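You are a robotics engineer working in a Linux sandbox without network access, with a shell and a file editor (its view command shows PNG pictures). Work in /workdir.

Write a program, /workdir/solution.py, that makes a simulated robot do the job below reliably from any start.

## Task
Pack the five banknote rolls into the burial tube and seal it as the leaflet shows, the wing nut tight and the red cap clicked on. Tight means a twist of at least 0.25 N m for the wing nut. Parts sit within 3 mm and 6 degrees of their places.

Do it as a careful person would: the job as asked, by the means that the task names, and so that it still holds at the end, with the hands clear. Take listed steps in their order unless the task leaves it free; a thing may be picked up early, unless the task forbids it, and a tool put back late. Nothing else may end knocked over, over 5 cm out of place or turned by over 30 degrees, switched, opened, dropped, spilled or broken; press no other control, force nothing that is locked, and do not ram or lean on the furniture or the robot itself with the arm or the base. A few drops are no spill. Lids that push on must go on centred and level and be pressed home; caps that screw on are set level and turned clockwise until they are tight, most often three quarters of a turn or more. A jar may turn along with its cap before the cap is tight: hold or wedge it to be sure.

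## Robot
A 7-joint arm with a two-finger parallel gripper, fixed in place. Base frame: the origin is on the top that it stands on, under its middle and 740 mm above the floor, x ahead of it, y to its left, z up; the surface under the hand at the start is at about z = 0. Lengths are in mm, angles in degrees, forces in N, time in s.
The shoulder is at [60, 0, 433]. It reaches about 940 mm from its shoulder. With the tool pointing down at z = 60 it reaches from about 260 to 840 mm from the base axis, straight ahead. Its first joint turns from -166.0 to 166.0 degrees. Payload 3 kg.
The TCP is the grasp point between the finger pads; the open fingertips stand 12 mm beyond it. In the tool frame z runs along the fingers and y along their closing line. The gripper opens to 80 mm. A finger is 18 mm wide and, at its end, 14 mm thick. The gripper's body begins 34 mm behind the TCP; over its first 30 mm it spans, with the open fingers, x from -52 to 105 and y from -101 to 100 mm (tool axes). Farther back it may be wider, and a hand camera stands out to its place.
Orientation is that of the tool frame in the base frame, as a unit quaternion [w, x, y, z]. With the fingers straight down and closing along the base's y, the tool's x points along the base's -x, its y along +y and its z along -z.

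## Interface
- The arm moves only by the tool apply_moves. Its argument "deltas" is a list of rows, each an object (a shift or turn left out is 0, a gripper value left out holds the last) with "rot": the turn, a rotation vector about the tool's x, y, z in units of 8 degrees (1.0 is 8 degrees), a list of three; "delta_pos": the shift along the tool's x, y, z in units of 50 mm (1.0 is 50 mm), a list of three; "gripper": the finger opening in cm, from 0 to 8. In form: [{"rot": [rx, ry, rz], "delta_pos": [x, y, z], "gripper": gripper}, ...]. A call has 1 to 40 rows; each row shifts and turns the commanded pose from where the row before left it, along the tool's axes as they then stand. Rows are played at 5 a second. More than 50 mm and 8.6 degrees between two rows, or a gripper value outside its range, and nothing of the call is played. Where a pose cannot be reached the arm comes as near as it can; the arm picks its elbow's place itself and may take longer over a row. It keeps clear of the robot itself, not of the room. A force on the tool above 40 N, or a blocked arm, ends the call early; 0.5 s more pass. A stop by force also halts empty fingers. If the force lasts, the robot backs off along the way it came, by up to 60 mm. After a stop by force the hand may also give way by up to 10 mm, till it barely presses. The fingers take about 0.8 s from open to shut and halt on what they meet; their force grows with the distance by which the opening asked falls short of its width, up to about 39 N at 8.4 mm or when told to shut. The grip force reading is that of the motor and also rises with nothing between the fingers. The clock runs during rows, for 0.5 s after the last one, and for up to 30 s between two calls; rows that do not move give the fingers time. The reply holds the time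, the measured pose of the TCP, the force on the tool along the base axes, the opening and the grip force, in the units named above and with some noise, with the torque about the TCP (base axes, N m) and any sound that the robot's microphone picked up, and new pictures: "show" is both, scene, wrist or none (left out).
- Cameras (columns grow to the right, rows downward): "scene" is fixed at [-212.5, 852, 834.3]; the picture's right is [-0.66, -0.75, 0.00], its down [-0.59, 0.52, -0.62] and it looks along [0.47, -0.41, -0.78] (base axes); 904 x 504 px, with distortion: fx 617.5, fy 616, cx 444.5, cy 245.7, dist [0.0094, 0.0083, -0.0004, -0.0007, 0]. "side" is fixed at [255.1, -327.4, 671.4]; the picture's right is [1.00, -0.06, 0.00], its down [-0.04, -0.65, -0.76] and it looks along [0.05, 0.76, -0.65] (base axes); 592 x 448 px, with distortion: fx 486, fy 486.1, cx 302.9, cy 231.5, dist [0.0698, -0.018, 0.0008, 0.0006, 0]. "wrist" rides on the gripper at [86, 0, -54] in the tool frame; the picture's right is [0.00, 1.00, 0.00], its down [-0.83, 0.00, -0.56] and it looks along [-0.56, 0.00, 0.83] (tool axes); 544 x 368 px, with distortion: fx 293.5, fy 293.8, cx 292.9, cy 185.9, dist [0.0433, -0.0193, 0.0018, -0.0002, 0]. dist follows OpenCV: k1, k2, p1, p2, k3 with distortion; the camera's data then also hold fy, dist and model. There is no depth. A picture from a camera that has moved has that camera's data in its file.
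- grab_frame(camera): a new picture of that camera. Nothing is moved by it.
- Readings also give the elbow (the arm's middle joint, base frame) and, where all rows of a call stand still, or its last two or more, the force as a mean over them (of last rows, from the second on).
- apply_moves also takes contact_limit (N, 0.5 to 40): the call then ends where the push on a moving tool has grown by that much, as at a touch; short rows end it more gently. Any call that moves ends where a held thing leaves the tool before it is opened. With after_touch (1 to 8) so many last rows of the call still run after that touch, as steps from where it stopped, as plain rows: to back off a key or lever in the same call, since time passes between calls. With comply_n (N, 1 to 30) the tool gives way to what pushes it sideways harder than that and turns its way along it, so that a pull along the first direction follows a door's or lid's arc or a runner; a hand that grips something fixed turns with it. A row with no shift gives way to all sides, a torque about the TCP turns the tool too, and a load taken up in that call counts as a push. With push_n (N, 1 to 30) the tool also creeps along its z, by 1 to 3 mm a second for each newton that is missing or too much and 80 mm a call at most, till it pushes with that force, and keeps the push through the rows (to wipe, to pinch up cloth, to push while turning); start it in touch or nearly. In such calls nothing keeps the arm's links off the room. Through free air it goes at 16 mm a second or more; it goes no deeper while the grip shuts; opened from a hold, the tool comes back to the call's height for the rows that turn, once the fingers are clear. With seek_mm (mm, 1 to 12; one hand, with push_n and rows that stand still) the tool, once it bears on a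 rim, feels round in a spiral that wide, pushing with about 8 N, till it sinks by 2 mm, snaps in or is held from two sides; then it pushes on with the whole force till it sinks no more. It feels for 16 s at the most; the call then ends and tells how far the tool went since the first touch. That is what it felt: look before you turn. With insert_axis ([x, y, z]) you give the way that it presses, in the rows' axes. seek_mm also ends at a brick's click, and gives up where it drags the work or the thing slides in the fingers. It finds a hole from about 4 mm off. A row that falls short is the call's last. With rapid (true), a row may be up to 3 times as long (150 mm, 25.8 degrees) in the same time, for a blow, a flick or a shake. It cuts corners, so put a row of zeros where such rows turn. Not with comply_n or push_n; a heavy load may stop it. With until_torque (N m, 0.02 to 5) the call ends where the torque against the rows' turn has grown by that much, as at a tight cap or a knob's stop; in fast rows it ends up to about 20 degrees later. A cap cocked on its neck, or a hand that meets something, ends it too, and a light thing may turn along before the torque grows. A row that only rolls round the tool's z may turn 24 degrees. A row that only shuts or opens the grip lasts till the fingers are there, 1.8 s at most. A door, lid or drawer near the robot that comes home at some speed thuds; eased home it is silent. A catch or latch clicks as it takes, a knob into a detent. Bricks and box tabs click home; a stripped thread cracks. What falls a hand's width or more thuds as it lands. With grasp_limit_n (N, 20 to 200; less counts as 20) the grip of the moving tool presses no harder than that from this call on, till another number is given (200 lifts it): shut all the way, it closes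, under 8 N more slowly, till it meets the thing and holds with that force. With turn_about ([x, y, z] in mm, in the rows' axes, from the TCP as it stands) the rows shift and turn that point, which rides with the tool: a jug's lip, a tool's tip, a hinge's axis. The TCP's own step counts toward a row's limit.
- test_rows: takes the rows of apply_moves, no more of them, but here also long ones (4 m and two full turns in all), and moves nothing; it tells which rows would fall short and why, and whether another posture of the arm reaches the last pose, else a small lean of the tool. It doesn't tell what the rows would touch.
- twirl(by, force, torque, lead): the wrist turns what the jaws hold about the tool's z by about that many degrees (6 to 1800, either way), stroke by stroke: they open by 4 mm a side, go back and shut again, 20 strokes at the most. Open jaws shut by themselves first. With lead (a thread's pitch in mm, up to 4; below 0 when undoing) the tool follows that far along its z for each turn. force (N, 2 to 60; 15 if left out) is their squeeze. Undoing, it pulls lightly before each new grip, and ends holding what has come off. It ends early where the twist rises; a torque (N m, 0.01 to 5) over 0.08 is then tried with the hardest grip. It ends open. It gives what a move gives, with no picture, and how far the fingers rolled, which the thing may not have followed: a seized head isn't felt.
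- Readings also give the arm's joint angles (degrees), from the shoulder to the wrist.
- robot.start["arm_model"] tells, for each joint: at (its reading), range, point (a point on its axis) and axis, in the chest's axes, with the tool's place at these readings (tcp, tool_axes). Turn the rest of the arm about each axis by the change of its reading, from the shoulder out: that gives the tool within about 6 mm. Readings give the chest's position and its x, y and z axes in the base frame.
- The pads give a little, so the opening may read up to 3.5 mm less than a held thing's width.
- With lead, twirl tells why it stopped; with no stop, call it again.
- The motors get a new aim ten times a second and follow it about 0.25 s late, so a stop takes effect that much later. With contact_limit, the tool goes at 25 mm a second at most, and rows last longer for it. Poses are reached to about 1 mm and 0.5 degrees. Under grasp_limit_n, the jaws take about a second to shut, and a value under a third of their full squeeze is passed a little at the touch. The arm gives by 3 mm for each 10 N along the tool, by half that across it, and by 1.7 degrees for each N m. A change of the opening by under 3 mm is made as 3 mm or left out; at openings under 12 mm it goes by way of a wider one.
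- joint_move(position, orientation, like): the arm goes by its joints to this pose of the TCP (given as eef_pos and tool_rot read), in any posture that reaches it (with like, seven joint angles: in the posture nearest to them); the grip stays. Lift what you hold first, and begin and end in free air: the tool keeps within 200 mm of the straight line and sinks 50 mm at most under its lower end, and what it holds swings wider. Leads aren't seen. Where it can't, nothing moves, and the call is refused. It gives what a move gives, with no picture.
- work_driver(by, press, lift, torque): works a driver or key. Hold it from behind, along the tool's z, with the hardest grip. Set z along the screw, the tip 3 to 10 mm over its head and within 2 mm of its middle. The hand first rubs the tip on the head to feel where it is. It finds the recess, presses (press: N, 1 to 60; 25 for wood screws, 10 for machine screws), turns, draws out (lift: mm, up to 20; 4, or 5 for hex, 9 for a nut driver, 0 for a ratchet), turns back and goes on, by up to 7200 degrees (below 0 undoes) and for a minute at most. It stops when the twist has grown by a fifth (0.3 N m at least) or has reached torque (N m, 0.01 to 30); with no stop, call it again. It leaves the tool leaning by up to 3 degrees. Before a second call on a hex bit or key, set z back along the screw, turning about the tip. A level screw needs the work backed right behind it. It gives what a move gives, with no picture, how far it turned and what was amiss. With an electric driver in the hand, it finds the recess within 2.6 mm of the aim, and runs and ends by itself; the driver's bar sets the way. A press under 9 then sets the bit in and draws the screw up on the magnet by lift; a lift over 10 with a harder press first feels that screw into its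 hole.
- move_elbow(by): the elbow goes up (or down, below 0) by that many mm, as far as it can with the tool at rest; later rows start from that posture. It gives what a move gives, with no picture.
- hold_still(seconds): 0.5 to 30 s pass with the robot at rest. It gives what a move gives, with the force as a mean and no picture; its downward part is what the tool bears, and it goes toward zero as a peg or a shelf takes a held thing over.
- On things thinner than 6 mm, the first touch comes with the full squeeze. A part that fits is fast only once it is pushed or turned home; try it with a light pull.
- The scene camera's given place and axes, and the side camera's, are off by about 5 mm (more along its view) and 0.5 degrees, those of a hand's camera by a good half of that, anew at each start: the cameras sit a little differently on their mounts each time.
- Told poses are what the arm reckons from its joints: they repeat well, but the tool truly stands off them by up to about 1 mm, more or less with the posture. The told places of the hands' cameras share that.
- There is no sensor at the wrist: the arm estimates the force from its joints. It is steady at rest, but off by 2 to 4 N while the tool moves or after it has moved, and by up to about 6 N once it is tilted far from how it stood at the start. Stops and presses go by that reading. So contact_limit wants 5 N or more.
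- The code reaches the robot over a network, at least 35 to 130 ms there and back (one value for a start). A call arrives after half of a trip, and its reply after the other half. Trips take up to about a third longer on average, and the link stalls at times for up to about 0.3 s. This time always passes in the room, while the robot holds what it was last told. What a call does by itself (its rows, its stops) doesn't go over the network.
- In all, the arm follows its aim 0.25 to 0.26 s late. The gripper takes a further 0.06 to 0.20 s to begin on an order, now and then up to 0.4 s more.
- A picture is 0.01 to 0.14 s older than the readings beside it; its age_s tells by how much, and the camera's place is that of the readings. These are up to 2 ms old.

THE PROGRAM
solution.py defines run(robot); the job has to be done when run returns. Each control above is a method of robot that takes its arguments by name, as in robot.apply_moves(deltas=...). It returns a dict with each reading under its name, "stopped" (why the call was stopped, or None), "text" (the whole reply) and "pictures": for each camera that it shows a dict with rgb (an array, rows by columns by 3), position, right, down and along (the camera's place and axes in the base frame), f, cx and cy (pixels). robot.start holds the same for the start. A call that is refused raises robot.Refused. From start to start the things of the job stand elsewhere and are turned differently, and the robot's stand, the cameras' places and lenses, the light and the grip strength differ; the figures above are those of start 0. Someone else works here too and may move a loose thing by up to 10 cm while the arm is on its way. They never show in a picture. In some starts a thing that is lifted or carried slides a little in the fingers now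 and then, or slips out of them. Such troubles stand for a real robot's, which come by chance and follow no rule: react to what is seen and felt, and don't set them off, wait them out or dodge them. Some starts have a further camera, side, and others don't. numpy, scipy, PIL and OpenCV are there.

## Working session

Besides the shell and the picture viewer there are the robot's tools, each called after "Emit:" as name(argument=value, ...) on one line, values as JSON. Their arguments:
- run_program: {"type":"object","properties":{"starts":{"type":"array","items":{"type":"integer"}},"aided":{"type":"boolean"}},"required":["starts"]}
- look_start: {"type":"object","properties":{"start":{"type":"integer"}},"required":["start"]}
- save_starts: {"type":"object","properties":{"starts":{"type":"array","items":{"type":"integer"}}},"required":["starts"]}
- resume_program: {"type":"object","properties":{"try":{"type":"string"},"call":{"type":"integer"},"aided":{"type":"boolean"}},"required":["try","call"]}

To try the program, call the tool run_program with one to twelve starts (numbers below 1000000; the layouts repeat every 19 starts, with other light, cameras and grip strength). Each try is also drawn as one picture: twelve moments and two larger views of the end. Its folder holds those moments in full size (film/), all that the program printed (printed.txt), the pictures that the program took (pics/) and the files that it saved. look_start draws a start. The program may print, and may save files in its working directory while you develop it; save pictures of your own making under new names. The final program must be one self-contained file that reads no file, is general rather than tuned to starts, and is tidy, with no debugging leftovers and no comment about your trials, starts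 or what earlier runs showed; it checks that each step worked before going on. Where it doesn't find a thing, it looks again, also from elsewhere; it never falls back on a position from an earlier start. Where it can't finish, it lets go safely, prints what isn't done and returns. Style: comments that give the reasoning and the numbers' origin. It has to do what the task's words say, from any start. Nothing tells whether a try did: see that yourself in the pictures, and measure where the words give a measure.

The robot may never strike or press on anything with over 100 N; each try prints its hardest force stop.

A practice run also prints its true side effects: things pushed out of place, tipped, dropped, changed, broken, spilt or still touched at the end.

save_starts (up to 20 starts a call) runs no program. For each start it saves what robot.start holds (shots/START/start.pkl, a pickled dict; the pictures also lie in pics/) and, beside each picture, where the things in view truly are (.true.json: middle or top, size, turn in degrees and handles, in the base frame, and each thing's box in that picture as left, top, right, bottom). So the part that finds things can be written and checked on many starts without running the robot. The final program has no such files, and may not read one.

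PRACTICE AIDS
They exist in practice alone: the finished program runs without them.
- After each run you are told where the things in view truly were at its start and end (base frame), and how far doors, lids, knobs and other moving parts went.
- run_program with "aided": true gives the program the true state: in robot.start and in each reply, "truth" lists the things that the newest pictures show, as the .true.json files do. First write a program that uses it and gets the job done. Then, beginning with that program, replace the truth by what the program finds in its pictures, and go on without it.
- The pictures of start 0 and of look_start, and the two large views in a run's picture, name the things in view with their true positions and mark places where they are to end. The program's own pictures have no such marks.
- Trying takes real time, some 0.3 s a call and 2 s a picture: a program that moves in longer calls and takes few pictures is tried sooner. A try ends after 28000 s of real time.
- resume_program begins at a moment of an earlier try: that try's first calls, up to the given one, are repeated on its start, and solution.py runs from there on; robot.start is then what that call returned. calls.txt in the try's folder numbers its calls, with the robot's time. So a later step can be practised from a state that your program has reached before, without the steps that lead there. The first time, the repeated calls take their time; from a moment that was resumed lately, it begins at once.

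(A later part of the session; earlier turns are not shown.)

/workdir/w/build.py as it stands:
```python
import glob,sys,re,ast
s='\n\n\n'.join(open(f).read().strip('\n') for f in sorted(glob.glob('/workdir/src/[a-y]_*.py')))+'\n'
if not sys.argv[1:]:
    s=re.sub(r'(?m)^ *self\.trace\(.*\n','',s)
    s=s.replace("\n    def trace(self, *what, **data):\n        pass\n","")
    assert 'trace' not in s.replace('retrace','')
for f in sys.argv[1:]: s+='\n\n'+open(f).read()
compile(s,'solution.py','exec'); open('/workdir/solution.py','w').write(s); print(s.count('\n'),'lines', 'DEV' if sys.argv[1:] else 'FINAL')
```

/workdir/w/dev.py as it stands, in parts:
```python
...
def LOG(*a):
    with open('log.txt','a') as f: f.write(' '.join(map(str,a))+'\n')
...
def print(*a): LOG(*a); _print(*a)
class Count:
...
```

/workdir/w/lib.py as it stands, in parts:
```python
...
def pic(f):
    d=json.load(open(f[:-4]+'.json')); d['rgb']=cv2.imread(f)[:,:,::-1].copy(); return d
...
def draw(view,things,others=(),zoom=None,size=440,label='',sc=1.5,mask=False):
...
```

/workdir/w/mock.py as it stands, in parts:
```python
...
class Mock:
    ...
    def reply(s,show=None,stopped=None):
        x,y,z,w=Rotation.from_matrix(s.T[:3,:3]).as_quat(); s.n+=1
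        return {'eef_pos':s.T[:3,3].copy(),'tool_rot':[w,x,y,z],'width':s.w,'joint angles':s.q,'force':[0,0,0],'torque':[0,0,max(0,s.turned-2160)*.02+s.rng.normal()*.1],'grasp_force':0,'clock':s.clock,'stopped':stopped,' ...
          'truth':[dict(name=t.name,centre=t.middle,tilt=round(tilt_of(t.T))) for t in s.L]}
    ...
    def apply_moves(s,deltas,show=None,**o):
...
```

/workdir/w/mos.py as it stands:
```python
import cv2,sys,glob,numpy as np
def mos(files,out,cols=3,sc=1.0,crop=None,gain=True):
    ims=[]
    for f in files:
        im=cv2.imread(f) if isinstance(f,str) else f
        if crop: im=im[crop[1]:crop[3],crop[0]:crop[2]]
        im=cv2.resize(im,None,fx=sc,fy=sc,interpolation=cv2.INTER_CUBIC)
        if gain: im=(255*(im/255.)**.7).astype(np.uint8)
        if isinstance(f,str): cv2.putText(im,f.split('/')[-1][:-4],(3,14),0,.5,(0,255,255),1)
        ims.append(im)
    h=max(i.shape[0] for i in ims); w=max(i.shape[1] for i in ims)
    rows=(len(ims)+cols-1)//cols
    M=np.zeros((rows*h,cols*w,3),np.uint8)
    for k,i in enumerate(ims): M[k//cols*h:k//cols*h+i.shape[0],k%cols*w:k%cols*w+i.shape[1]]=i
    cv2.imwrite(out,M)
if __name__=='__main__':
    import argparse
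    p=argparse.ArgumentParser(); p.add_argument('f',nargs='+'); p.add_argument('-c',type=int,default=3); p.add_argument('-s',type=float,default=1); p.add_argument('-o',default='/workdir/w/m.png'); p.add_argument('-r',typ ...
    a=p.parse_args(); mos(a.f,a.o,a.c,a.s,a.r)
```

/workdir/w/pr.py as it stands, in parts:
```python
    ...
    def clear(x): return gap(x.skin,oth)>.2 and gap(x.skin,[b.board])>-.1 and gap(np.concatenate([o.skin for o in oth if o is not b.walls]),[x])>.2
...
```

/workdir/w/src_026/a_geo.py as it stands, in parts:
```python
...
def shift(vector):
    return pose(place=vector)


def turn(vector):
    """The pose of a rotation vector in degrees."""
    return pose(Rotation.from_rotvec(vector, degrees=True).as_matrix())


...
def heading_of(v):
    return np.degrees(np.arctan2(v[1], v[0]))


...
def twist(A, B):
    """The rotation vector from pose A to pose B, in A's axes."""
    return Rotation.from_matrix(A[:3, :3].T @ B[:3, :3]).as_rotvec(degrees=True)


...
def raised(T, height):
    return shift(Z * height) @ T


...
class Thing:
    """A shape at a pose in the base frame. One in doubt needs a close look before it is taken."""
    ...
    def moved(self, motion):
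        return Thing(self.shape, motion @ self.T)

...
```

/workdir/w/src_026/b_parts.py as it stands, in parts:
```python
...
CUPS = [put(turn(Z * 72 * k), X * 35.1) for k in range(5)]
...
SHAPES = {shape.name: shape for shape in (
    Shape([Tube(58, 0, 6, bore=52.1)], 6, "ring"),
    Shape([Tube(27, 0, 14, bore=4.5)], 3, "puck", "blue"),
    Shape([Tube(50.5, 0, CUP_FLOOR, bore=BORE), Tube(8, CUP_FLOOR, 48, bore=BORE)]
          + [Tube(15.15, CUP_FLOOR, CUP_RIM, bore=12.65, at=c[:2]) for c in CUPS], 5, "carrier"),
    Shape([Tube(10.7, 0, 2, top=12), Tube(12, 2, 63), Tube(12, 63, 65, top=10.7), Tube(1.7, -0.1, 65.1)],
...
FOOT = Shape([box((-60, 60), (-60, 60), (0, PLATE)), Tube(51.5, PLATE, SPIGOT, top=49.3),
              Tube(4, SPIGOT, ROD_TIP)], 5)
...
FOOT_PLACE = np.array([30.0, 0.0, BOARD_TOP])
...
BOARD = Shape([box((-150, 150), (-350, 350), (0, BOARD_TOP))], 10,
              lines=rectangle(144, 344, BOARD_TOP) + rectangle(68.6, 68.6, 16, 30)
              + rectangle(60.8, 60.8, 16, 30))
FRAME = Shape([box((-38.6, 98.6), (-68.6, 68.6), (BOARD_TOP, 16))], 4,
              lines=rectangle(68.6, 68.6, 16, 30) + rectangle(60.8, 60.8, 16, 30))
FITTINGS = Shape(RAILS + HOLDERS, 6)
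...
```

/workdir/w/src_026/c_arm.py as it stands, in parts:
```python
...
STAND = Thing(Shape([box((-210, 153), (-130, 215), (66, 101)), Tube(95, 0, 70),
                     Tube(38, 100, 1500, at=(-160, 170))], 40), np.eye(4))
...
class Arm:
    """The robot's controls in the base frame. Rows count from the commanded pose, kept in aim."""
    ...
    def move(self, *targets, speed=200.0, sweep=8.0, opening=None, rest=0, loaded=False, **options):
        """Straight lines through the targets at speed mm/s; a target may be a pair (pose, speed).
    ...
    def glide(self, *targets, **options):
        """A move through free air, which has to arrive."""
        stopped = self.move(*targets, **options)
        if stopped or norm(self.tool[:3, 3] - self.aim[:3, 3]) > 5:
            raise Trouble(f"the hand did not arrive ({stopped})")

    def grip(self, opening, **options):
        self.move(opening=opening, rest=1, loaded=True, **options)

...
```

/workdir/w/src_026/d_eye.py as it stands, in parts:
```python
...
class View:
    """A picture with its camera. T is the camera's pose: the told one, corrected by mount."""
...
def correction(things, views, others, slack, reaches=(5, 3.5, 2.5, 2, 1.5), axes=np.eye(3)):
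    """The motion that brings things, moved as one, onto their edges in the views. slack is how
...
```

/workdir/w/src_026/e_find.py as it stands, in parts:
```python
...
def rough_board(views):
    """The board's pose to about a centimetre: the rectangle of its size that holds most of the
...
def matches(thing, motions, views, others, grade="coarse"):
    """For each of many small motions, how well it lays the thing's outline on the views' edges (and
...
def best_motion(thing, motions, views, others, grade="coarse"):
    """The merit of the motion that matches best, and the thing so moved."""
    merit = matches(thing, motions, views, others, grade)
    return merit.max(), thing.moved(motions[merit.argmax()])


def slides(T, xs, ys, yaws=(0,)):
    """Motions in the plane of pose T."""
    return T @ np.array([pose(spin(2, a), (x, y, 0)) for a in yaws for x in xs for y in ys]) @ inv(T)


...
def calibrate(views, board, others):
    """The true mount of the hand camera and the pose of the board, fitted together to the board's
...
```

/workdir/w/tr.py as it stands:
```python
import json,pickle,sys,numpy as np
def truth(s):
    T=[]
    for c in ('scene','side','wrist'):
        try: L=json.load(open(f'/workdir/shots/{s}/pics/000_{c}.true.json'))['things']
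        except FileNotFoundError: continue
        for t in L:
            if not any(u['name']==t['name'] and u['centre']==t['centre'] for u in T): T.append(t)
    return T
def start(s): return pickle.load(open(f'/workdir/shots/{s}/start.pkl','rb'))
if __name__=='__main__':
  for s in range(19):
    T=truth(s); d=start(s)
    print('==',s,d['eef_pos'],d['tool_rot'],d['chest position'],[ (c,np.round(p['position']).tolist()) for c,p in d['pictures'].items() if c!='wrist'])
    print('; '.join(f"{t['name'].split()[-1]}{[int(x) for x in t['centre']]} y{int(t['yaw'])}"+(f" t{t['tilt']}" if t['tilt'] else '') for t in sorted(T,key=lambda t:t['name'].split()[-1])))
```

View /workdir/w/m.png

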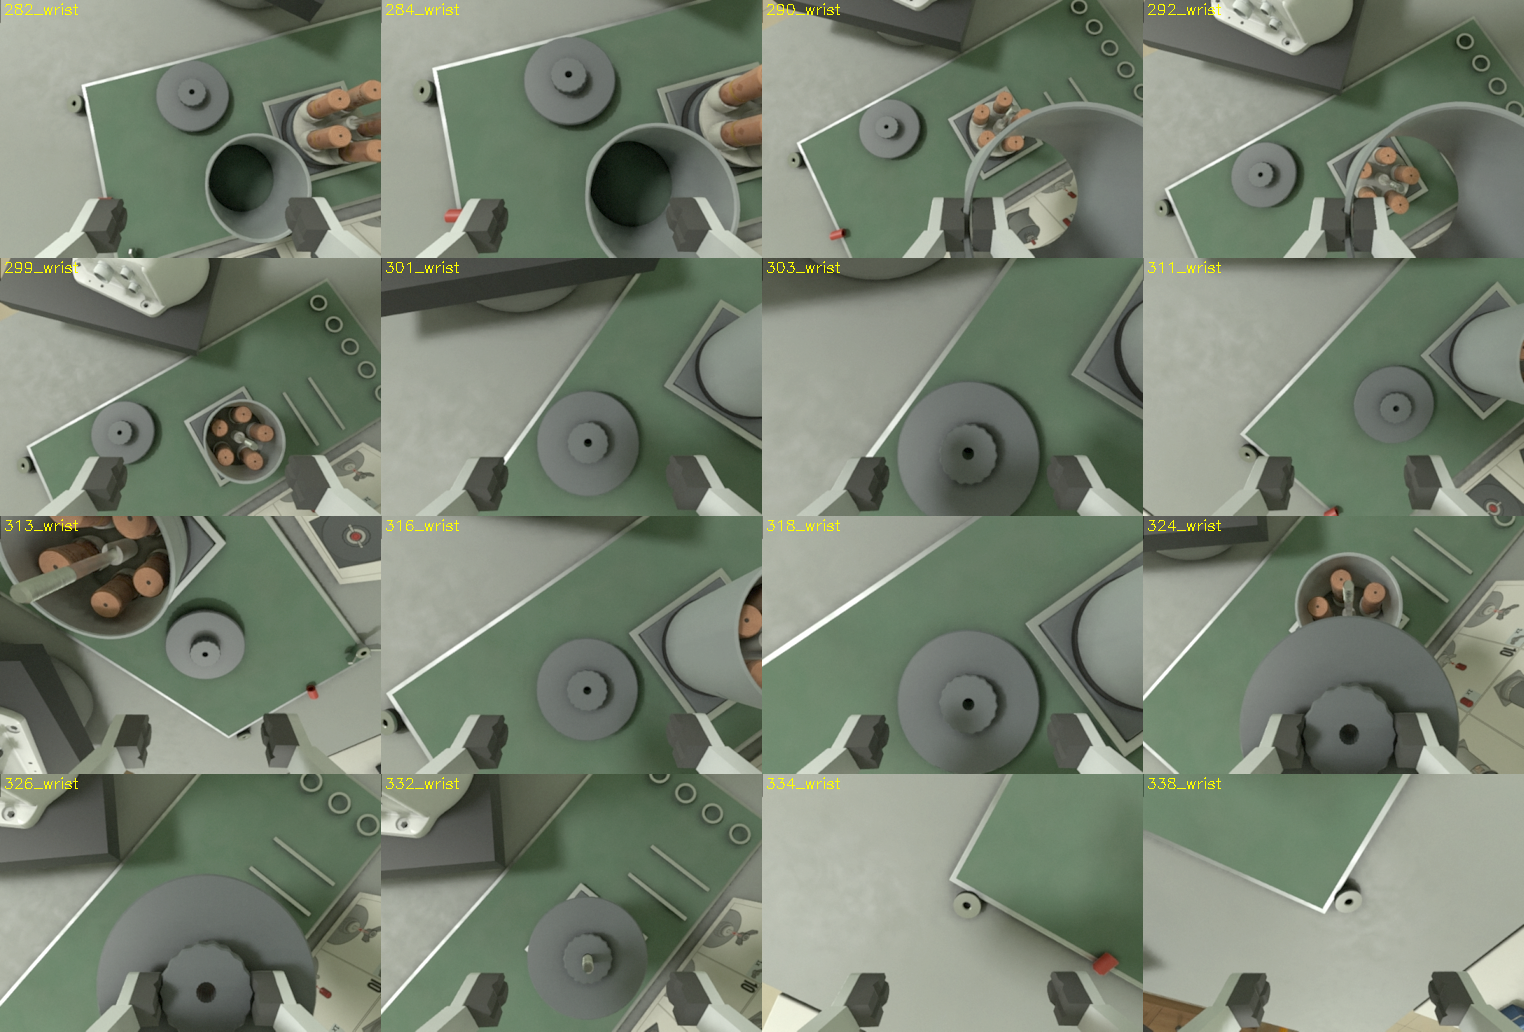

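```bash
cd /workdir; export OMP_NUM_THREADS=1 OPENBLAS_NUM_THREADS=1; grep -c "lid is not between" runs/0*/printed.txt | grep -v ":0"; grep -h -A1 "relocated lid" runs/0{19,20,23}_*/log.txt | grep gripped | sed 's/.* w\([0-9.]*\) .*/\1/' | sort -n | tr '\n' ' '; echo
cat > w/yaw.py <<'E'
exec(open('/workdir/w/lib.py').read())
def calib(run):
    F=sorted(glob.glob(f'/workdir/runs/{run}/pics/*_wrist.png'))[1:9]; V=[View(pic(f)) for f in F]
    for v in V: v.clear[270:]=0
    board=rough_board(V[:5]); st,ya=np.arange(-21,22,3),np.arange(-3,3.1,.75)
    board=best_motion(Thing(BOARD,board),slides(board,st,st,ya),V[:5],[])[1].T
    return calibrate(V,board,[STAND])
if __name__=='__main__':
    run=sys.argv[1]; mount,board,miss=calib(run); print(board[:3,3],heading_of(board[:,0]),miss)
    foot=Thing(FOOT,board@shift(FOOT_PLACE)); ims=[]
    for n in sys.argv[2:]:
        pipe=n.endswith('p'); n=int(n.rstrip('p')); v=View(pic(f'/workdir/runs/{run}/pics/{n:03d}_wrist.png'),mount)
        err=correction([foot,Thing(FRAME,board),Thing(FITTINGS,board),Thing(BOARD,board)],[v],[],[2,2,.5,.1,.1,.3],(4,3,2,1.5)); F=err@foot.T
        oth=[foot.moved(err)]+([Thing(SHAPES['pipe'],F@shift(Z*16))] if pipe else [])
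        car=Thing(SHAPES['carrier'],F@shift(Z*38)); g=[car]+[Thing(SHAPES['roll'],car.T@shift(c+Z*4)) for c in CUPS]
        A=np.arange(-12,12.1,.5); T=slides(car.T,[0],[0],A)
        M=[matches(t,T,[v],oth+[o for o in g if o is not t]) for t in g]
        print(n,'carrier',A[M[0].argmax()],'rolls',[float(A[m.argmax()]) for m in M[1:]],'all',A[sum(M).argmax()],np.array([m.max() for m in M]))
        ims.append(draw(v,[t.moved(T[sum(M).argmax()]) for t in g],oth,zoom=Thing(SHAPES['pipe'],F@shift(Z*16)),size=360,label=str(n)))
    mos(ims,'/workdir/w/m.png',4,gain=False)
E
python3 w/yaw.py 026_start119 260 262 268 270 274 277 280 282 290 299p 313p 324p
```

```text
runs/026_start115/printed.txt:1
runs/026_start119/printed.txt:1
42.2 42.4 42.6 42.8 42.8 42.8 42.8 42.9 42.9 42.9 42.9 42.9 42.9 42.9 43.0 43.0 43.0 43.0 43.3 43.4 43.5 43.5 43.5 43.5 43.6 43.7 43.7 43.7 43.7 43.7 43.7 43.7 43.8 43.8 43.8 
[ 224.59 -224.62   -0.05] -44.93793002069656 0.22129102051258087
260 carrier -12.0 rolls [-12.0, -12.0, -12.0, -12.0, -12.0] all -12.0 [0. 0. 0. 0. 0. 0.]
262 carrier -12.0 rolls [-12.0, -12.0, -12.0, -12.0, -12.0] all -12.0 [0. 0. 0. 0. 0. 0.]
268 carrier 0.5 rolls [12.0, 2.0, 1.0, -2.5, -2.0] all -0.5 [ 0.27 -0.07  1.31  1.61  1.58  1.28]
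270 carrier 0.0 rolls [-1.0, 1.0, 0.5, -2.0, -2.0] all -0.5 [0.26 0.62 1.28 1.43 1.4  1.27]
274 carrier 0.5 rolls [0.5, 1.0, 0.0, -2.0, -1.0] all -0.5 [0.24 0.76 1.18 1.46 1.35 1.22]
277 carrier 0.5 rolls [0.0, 2.0, 0.5, -2.0, -1.5] all 0.0 [0.29 1.1  1.29 1.64 1.6  1.27]
280 carrier -1.0 rolls [-0.5, 1.5, 0.5, -2.5, -2.5] all -0.5 [0.25 1.35 1.42 1.41 1.42 1.35]
282 carrier -2.5 rolls [0.5, 0.5, 1.0, -3.5, -2.0] all -1.0 [0.32 0.8  0.05 0.9  1.23 1.22]
290 carrier -11.0 rolls [-1.0, 6.0, -0.5, -2.5, -6.5] all -2.0 [0.23 1.26 0.46 1.21 1.18 1.08]
299 carrier -1.5 rolls [1.0, 1.5, -0.5, -4.5, -1.0] all -1.0 [0.27 1.25 1.27 1.39 1.45 1.23]
313 carrier -1.5 rolls [1.0, 2.5, -1.5, -5.0, -4.5] all -4.0 [0.11 0.61 0.43 0.58 1.17 1.09]
324 carrier -0.5 rolls [1.5, 3.0, 0.0, -4.5, 2.5] all 0.0 [0.04 0.07 1.32 0.87 1.24 0.04]
```

View /workdir/w/m.png

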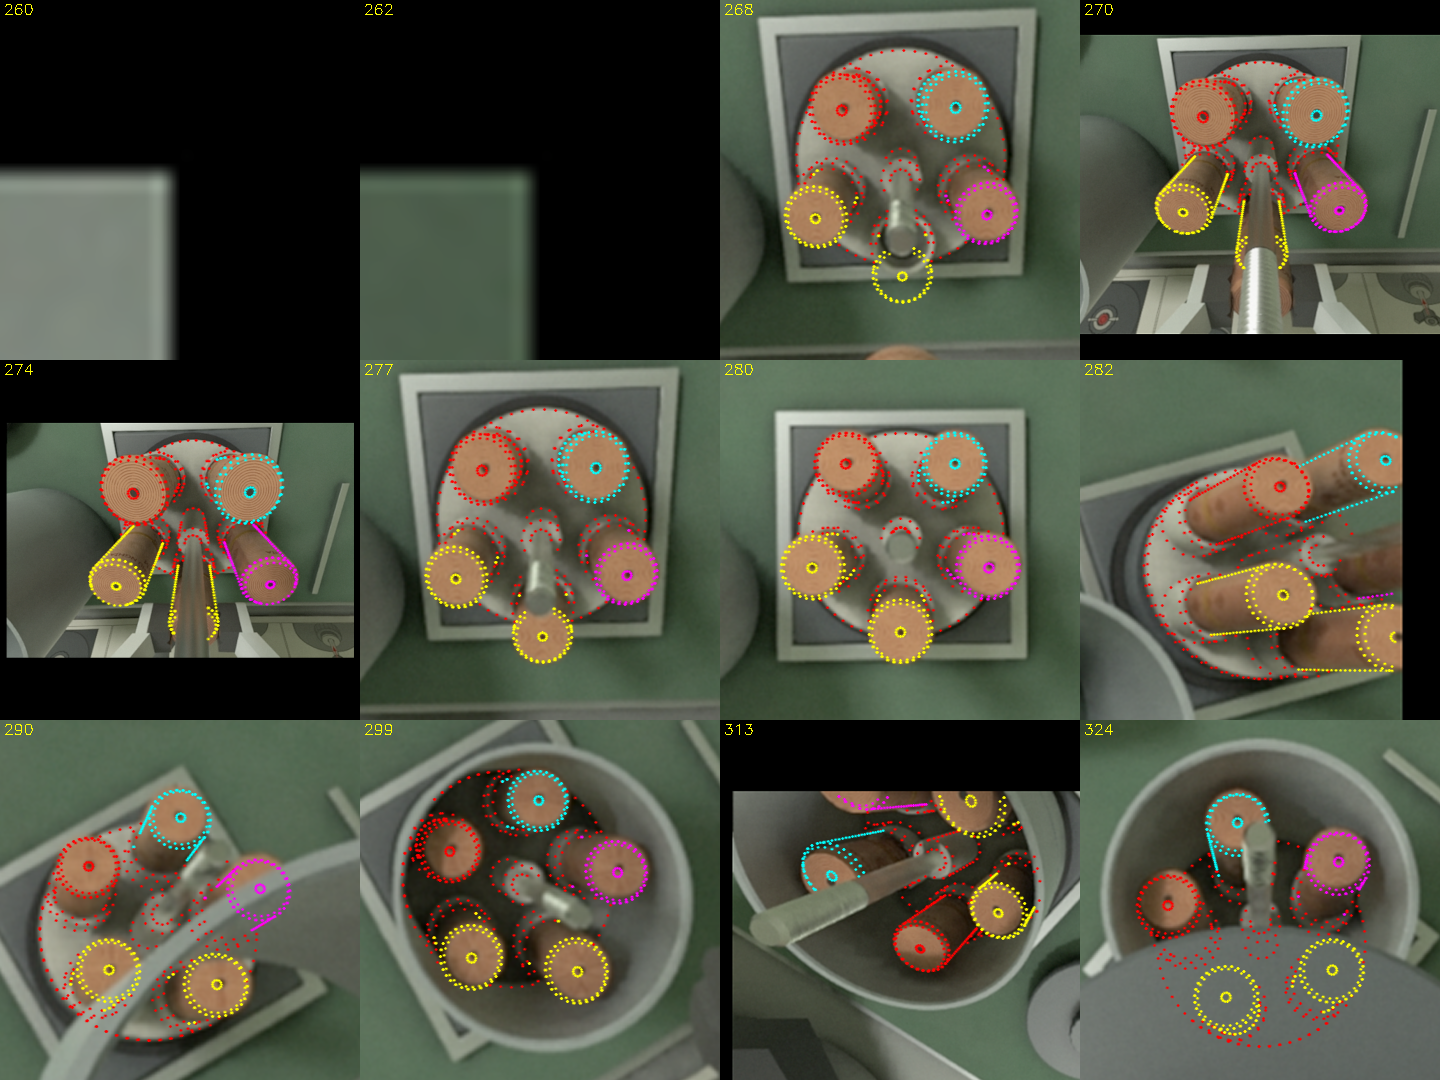

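```bash
cd /workdir; python3 - <<'E'
L=[l.split() for l in open('runs/026_start119/calls.txt')]
t=[float(l[1]) for l in L]
print(' '.join(f"{l[0]}{'J' if l[3][0]=='j' else ''}:{t[k]-t[k-1]:.1f}" for k,l in enumerate(L) if 285<=k<372 or k>425))
print([(l[0],l[1]) for l in L if l[0] in('290','300','310','320','330','340','350')])
E
P=runs/026_start119/pics; python3 w/mos.py $(for n in 326 332 351 353 359 375 377 382 384 468 487 489 494 496 503; do echo $P/${n}_wrist.png; done) -c 5 -s 0.8 -r 110 60 480 368
```

```text
286:1.6 287:2.0 288J:1.2 289:0.7 290:2.0 291:0.8 292:1.1 293:5.1 294:1.7 295:1.0 296:1.3 297:1.2 298J:2.7 299:0.7 300J:2.5 301J:2.2 302:0.8 303J:4.4 304:0.8 305J:7.9 306J:1.0 307:0.8 308:1.0 309:0.8 310:1.3 311:1.8 312:1.5 313:2.2 314J:2.5 315:0.8 316:1.7 317:0.8 318:1.2 319:4.1 320:1.0 321:1.4 322:1.2 323J:2.8 324:0.8 325J:11.0 326J:2.2 327:0.8 328J:17.1 329:0.8 330:1.2 331:0.8 332:1.3 333:1.8 334:1.8 335:2.0 336J:2.0 337:0.8 338:1.9 339:0.8 340:1.3 341:2.6 342:1.0 343:1.2 344:1.0 345J:5.1 346:0.8 347:1.8 348:2.6 349:1.2 350:6.4 351:1.2 352:2.6 353:0.8 354:1.4 355:8.9 356:1.3 357:2.5 358:0.8 359:1.4 360:5.5 361:1.2 362:2.6 363:0.8 364:1.2 365:5.4 366:1.1 367:2.6 368:0.8 369:1.4 370:6.5 371:2.5 372:2.6 427J:2.4 428J:2.1 429:0.8 430J:2.5 431:0.8 432J:7.8 433J:1.0 434:0.8 435:1.0 436:0.8 437:1.3 438:1.8 439:1.6 440:1.9 441J:3.4 442J:3.2 443:0.8 444:1.5 445:0.8 446:1.1 447:2.8 448:1.0 449:1.2 450:1.4 451J:2.8 452:0.8 453:3.2 454:1.2 455:2.5 456:2.5 457:1.5 458:1.6 459:1.9
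[('290', '610.6'), ('300', '628.7'), ('310', '649.7'), ('320', '667.3'), ('330', '706.6'), ('340', '721.1'), ('350', '744.8')]
```

View /workdir/w/m.png

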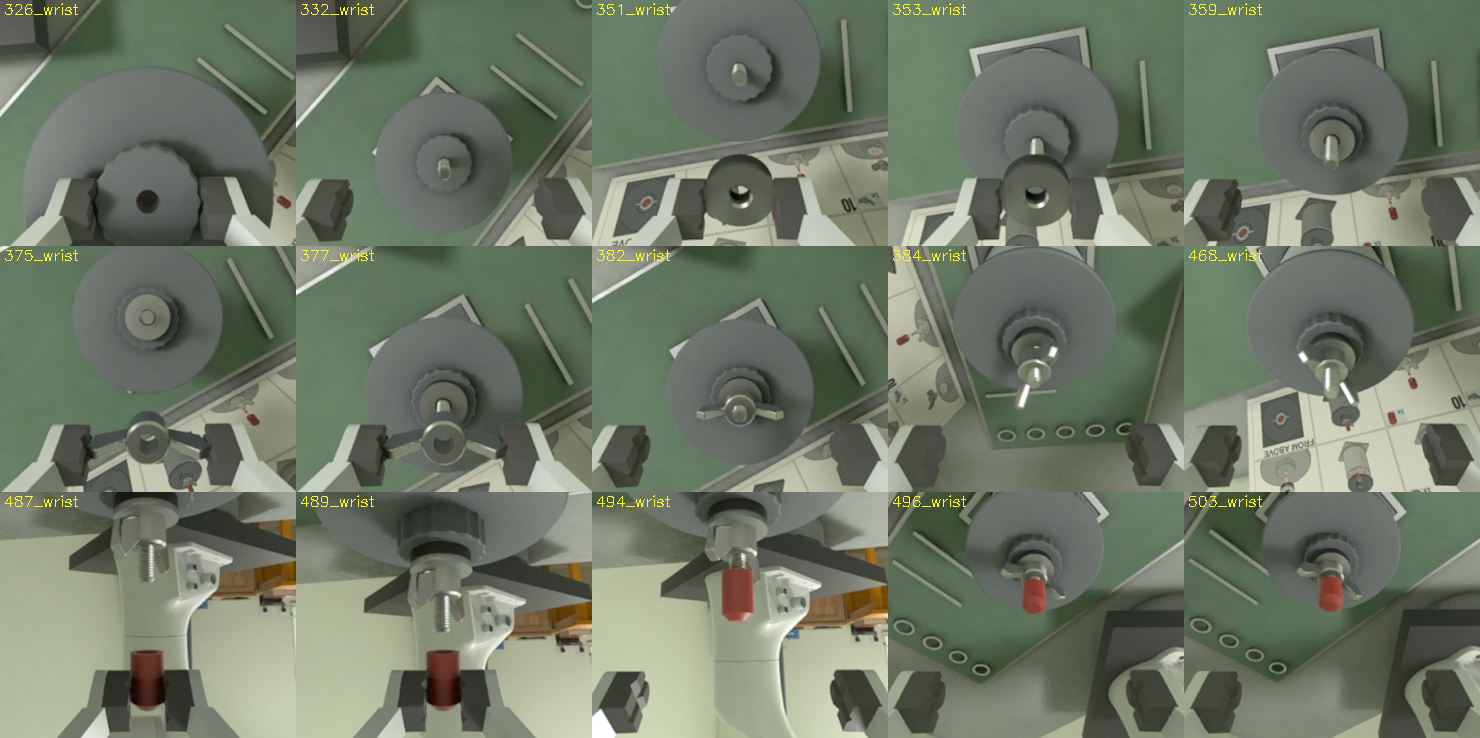

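```bash
cd /workdir; cp runs/026_start119/solution.py w/final_026.py; md5sum w/final_026.py; printf 'def run(robot):\n    pass\n' > solution.py; cat solution.py; sed -n '372,427p' runs/026_start119/calls.txt | awk '{printf "%s:%.1f ", $1, $2-p; p=$2}'
```

```text
861e2cfb41533207407d0a0dda04e997  w/final_026.py
def run(robot):
    pass
372:799.9 373:0.7 374:1.4 375:6.6 376:1.9 377:2.6 378:0.8 379:1.2 380:6.1 381:1.9 382:2.6 383:0.8 384:1.4 385:6.1 386:2.0 387:2.6 388:0.8 389:1.2 390:8.1 391:1.9 392:2.6 393:0.8 394:1.4 395:5.4 396:1.4 397:2.6 398:0.8 399:1.4 400:6.1 401:1.9 402:2.6 403:0.8 404:1.4 405:5.4 406:1.4 407:2.6 408:0.8 409:1.4 410:3.0 411:1.1 412:1.2 413:1.2 414:1.2 415:1.1 416:1.2 417:1.2 418:1.4 419:1.1 420:1.2 421:1.2 422:1.2 423:1.2 424:1.2 425:1.3 426:1.2 427:2.4 
```

Emit:
resume_program(try="026_start119", call=346)

```text
start 119: the program ran to its end; ended at 733 s after 0 calls; force stops 0; side effects: none; picture: runs/027_start119/film.png
truly, at the start (base frame, mm): seal ring middle [387.0, -161.0, 17.0], turned -135.0 degrees; drying puck middle [221.0, -122.0, 15.0], turned -139.0 degrees; roll carrier middle [290.0, -50.0, 32.0], turned -135.0 degrees; orange banknote roll middle [503.0, -141.0, 41.0], turned 40.0 degrees; orange banknote roll middle [520.0, 45.0, 12.0], turned 136.0 degrees; orange banknote roll middle [602.0, -133.0, 12.0], turned -131.0 degrees; orange banknote roll middle [393.0, 90.0, 41.0], turned -39.0 degrees; orange banknote roll middle [516.0, -41.0, 41.0], turned -118.0 degrees; drain pipe middle [175.0, -368.0, 63.0], turned 38.0 degrees; tube lid middle [46.0, -293.0, 24.0], turned -135.0 degrees; sealing washer middle [-116.0, -397.0, 9.0], turned 60.0 degrees; wing nut middle [98.0, -551.0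, 19.0], turned 125.0 degrees; rod cap middle [13.0, -504.0, 16.0], turned -154.0 degrees; burial tube leaflet middle [412.0, -412.0, 133.0], turned -135.0 degrees; tube foot middle [246.0, -246.0, 101.0], turned -135.0 degrees; green parts board middle [225.0, -225.0, 8.0], turned -135.0 degrees
truly, at the end (base frame, mm): seal ring middle [246.0, -246.0, 21.0], turned 152.0 degrees; drying puck middle [246.0, -246.0, 39.0], turned -75.0 degrees; roll carrier middle [246.0, -245.0, 70.0], turned -136.0 degrees; orange banknote roll middle [277.0, -229.0, 83.0], turned 94.0 degrees; orange banknote roll middle [229.0, -276.0, 83.0], turned 98.0 degrees; orange banknote roll middle [271.0, -271.0, 83.0], turned 78.0 degrees; orange banknote roll middle [241.0, -210.0, 83.0], turned -3.0 degrees; orange banknote roll middle [212.0, -239.0, 83.0], turned 107.0 degrees; drain pipe middle [246.0, -245.0, 79.0], turned 23.0 degrees; tube lid middle [246.0, -246.0, 140.0], turned -145.0 degrees; sealing washer middle [246.0, -245.0, 161.0], turned 134.0 degrees; wing nut middle [246.0, -246.0, 183.0], turned -165.0 degrees; rod cap middle [13.0, -502.0, 15.0], turned 120.0 degrees; tube foot middle [246.0, -246.0, 101.0], turned -135.0 degrees; green parts board middle [225.0, -225.0, 8.0], turned -135.0 degrees; burial tube leaflet middle [412.0, -412.0, 133.0], turned -135.0 degrees
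```

Emit:
resume_program(try="026_start119", call=426)

```text
start 119: the program ran to its end; ended at 914 s after 0 calls; force stops 0; side effects: none; picture: runs/028_start119/film.png
truly, at the start (base frame, mm): seal ring middle [387.0, -161.0, 17.0], turned -135.0 degrees; drying puck middle [221.0, -122.0, 15.0], turned -139.0 degrees; roll carrier middle [290.0, -50.0, 32.0], turned -135.0 degrees; orange banknote roll middle [503.0, -141.0, 41.0], turned 40.0 degrees; orange banknote roll middle [520.0, 45.0, 12.0], turned 136.0 degrees; orange banknote roll middle [602.0, -133.0, 12.0], turned -131.0 degrees; orange banknote roll middle [393.0, 90.0, 41.0], turned -39.0 degrees; orange banknote roll middle [516.0, -41.0, 41.0], turned -118.0 degrees; drain pipe middle [175.0, -368.0, 63.0], turned 38.0 degrees; tube lid middle [46.0, -293.0, 24.0], turned -135.0 degrees; sealing washer middle [-116.0, -397.0, 9.0], turned 60.0 degrees; wing nut middle [98.0, -551.0, 19.0], turned 125.0 degrees; rod cap middle [13.0, -504.0, 16.0], turned -154.0 degrees; burial tube leaflet middle [412.0, -412.0, 133.0], turned -135.0 degrees; tube foot middle [246.0, -246.0, 101.0], turned -135.0 degrees; green parts board middle [225.0, -225.0, 8.0], turned -135.0 degrees
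truly, at the end (base frame, mm): seal ring middle [246.0, -246.0, 21.0], turned 129.0 degrees; drain pipe middle [246.0, -246.0, 79.0], turned -34.0 degrees; tube lid middle [245.0, -246.0, 140.0], turned 55.0 degrees; sealing washer middle [246.0, -246.0, 160.0], turned -95.0 degrees; wing nut middle [246.0, -246.0, 176.0], turned 152.0 degrees; rod cap middle [13.0, -503.0, 16.0], turned 129.0 degrees; tube foot middle [246.0, -246.0, 101.0], turned -136.0 degrees; green parts board middle [225.0, -225.0, 8.0], turned -135.0 degrees; burial tube leaflet middle [412.0, -412.0, 133.0], turned -135.0 degrees
```

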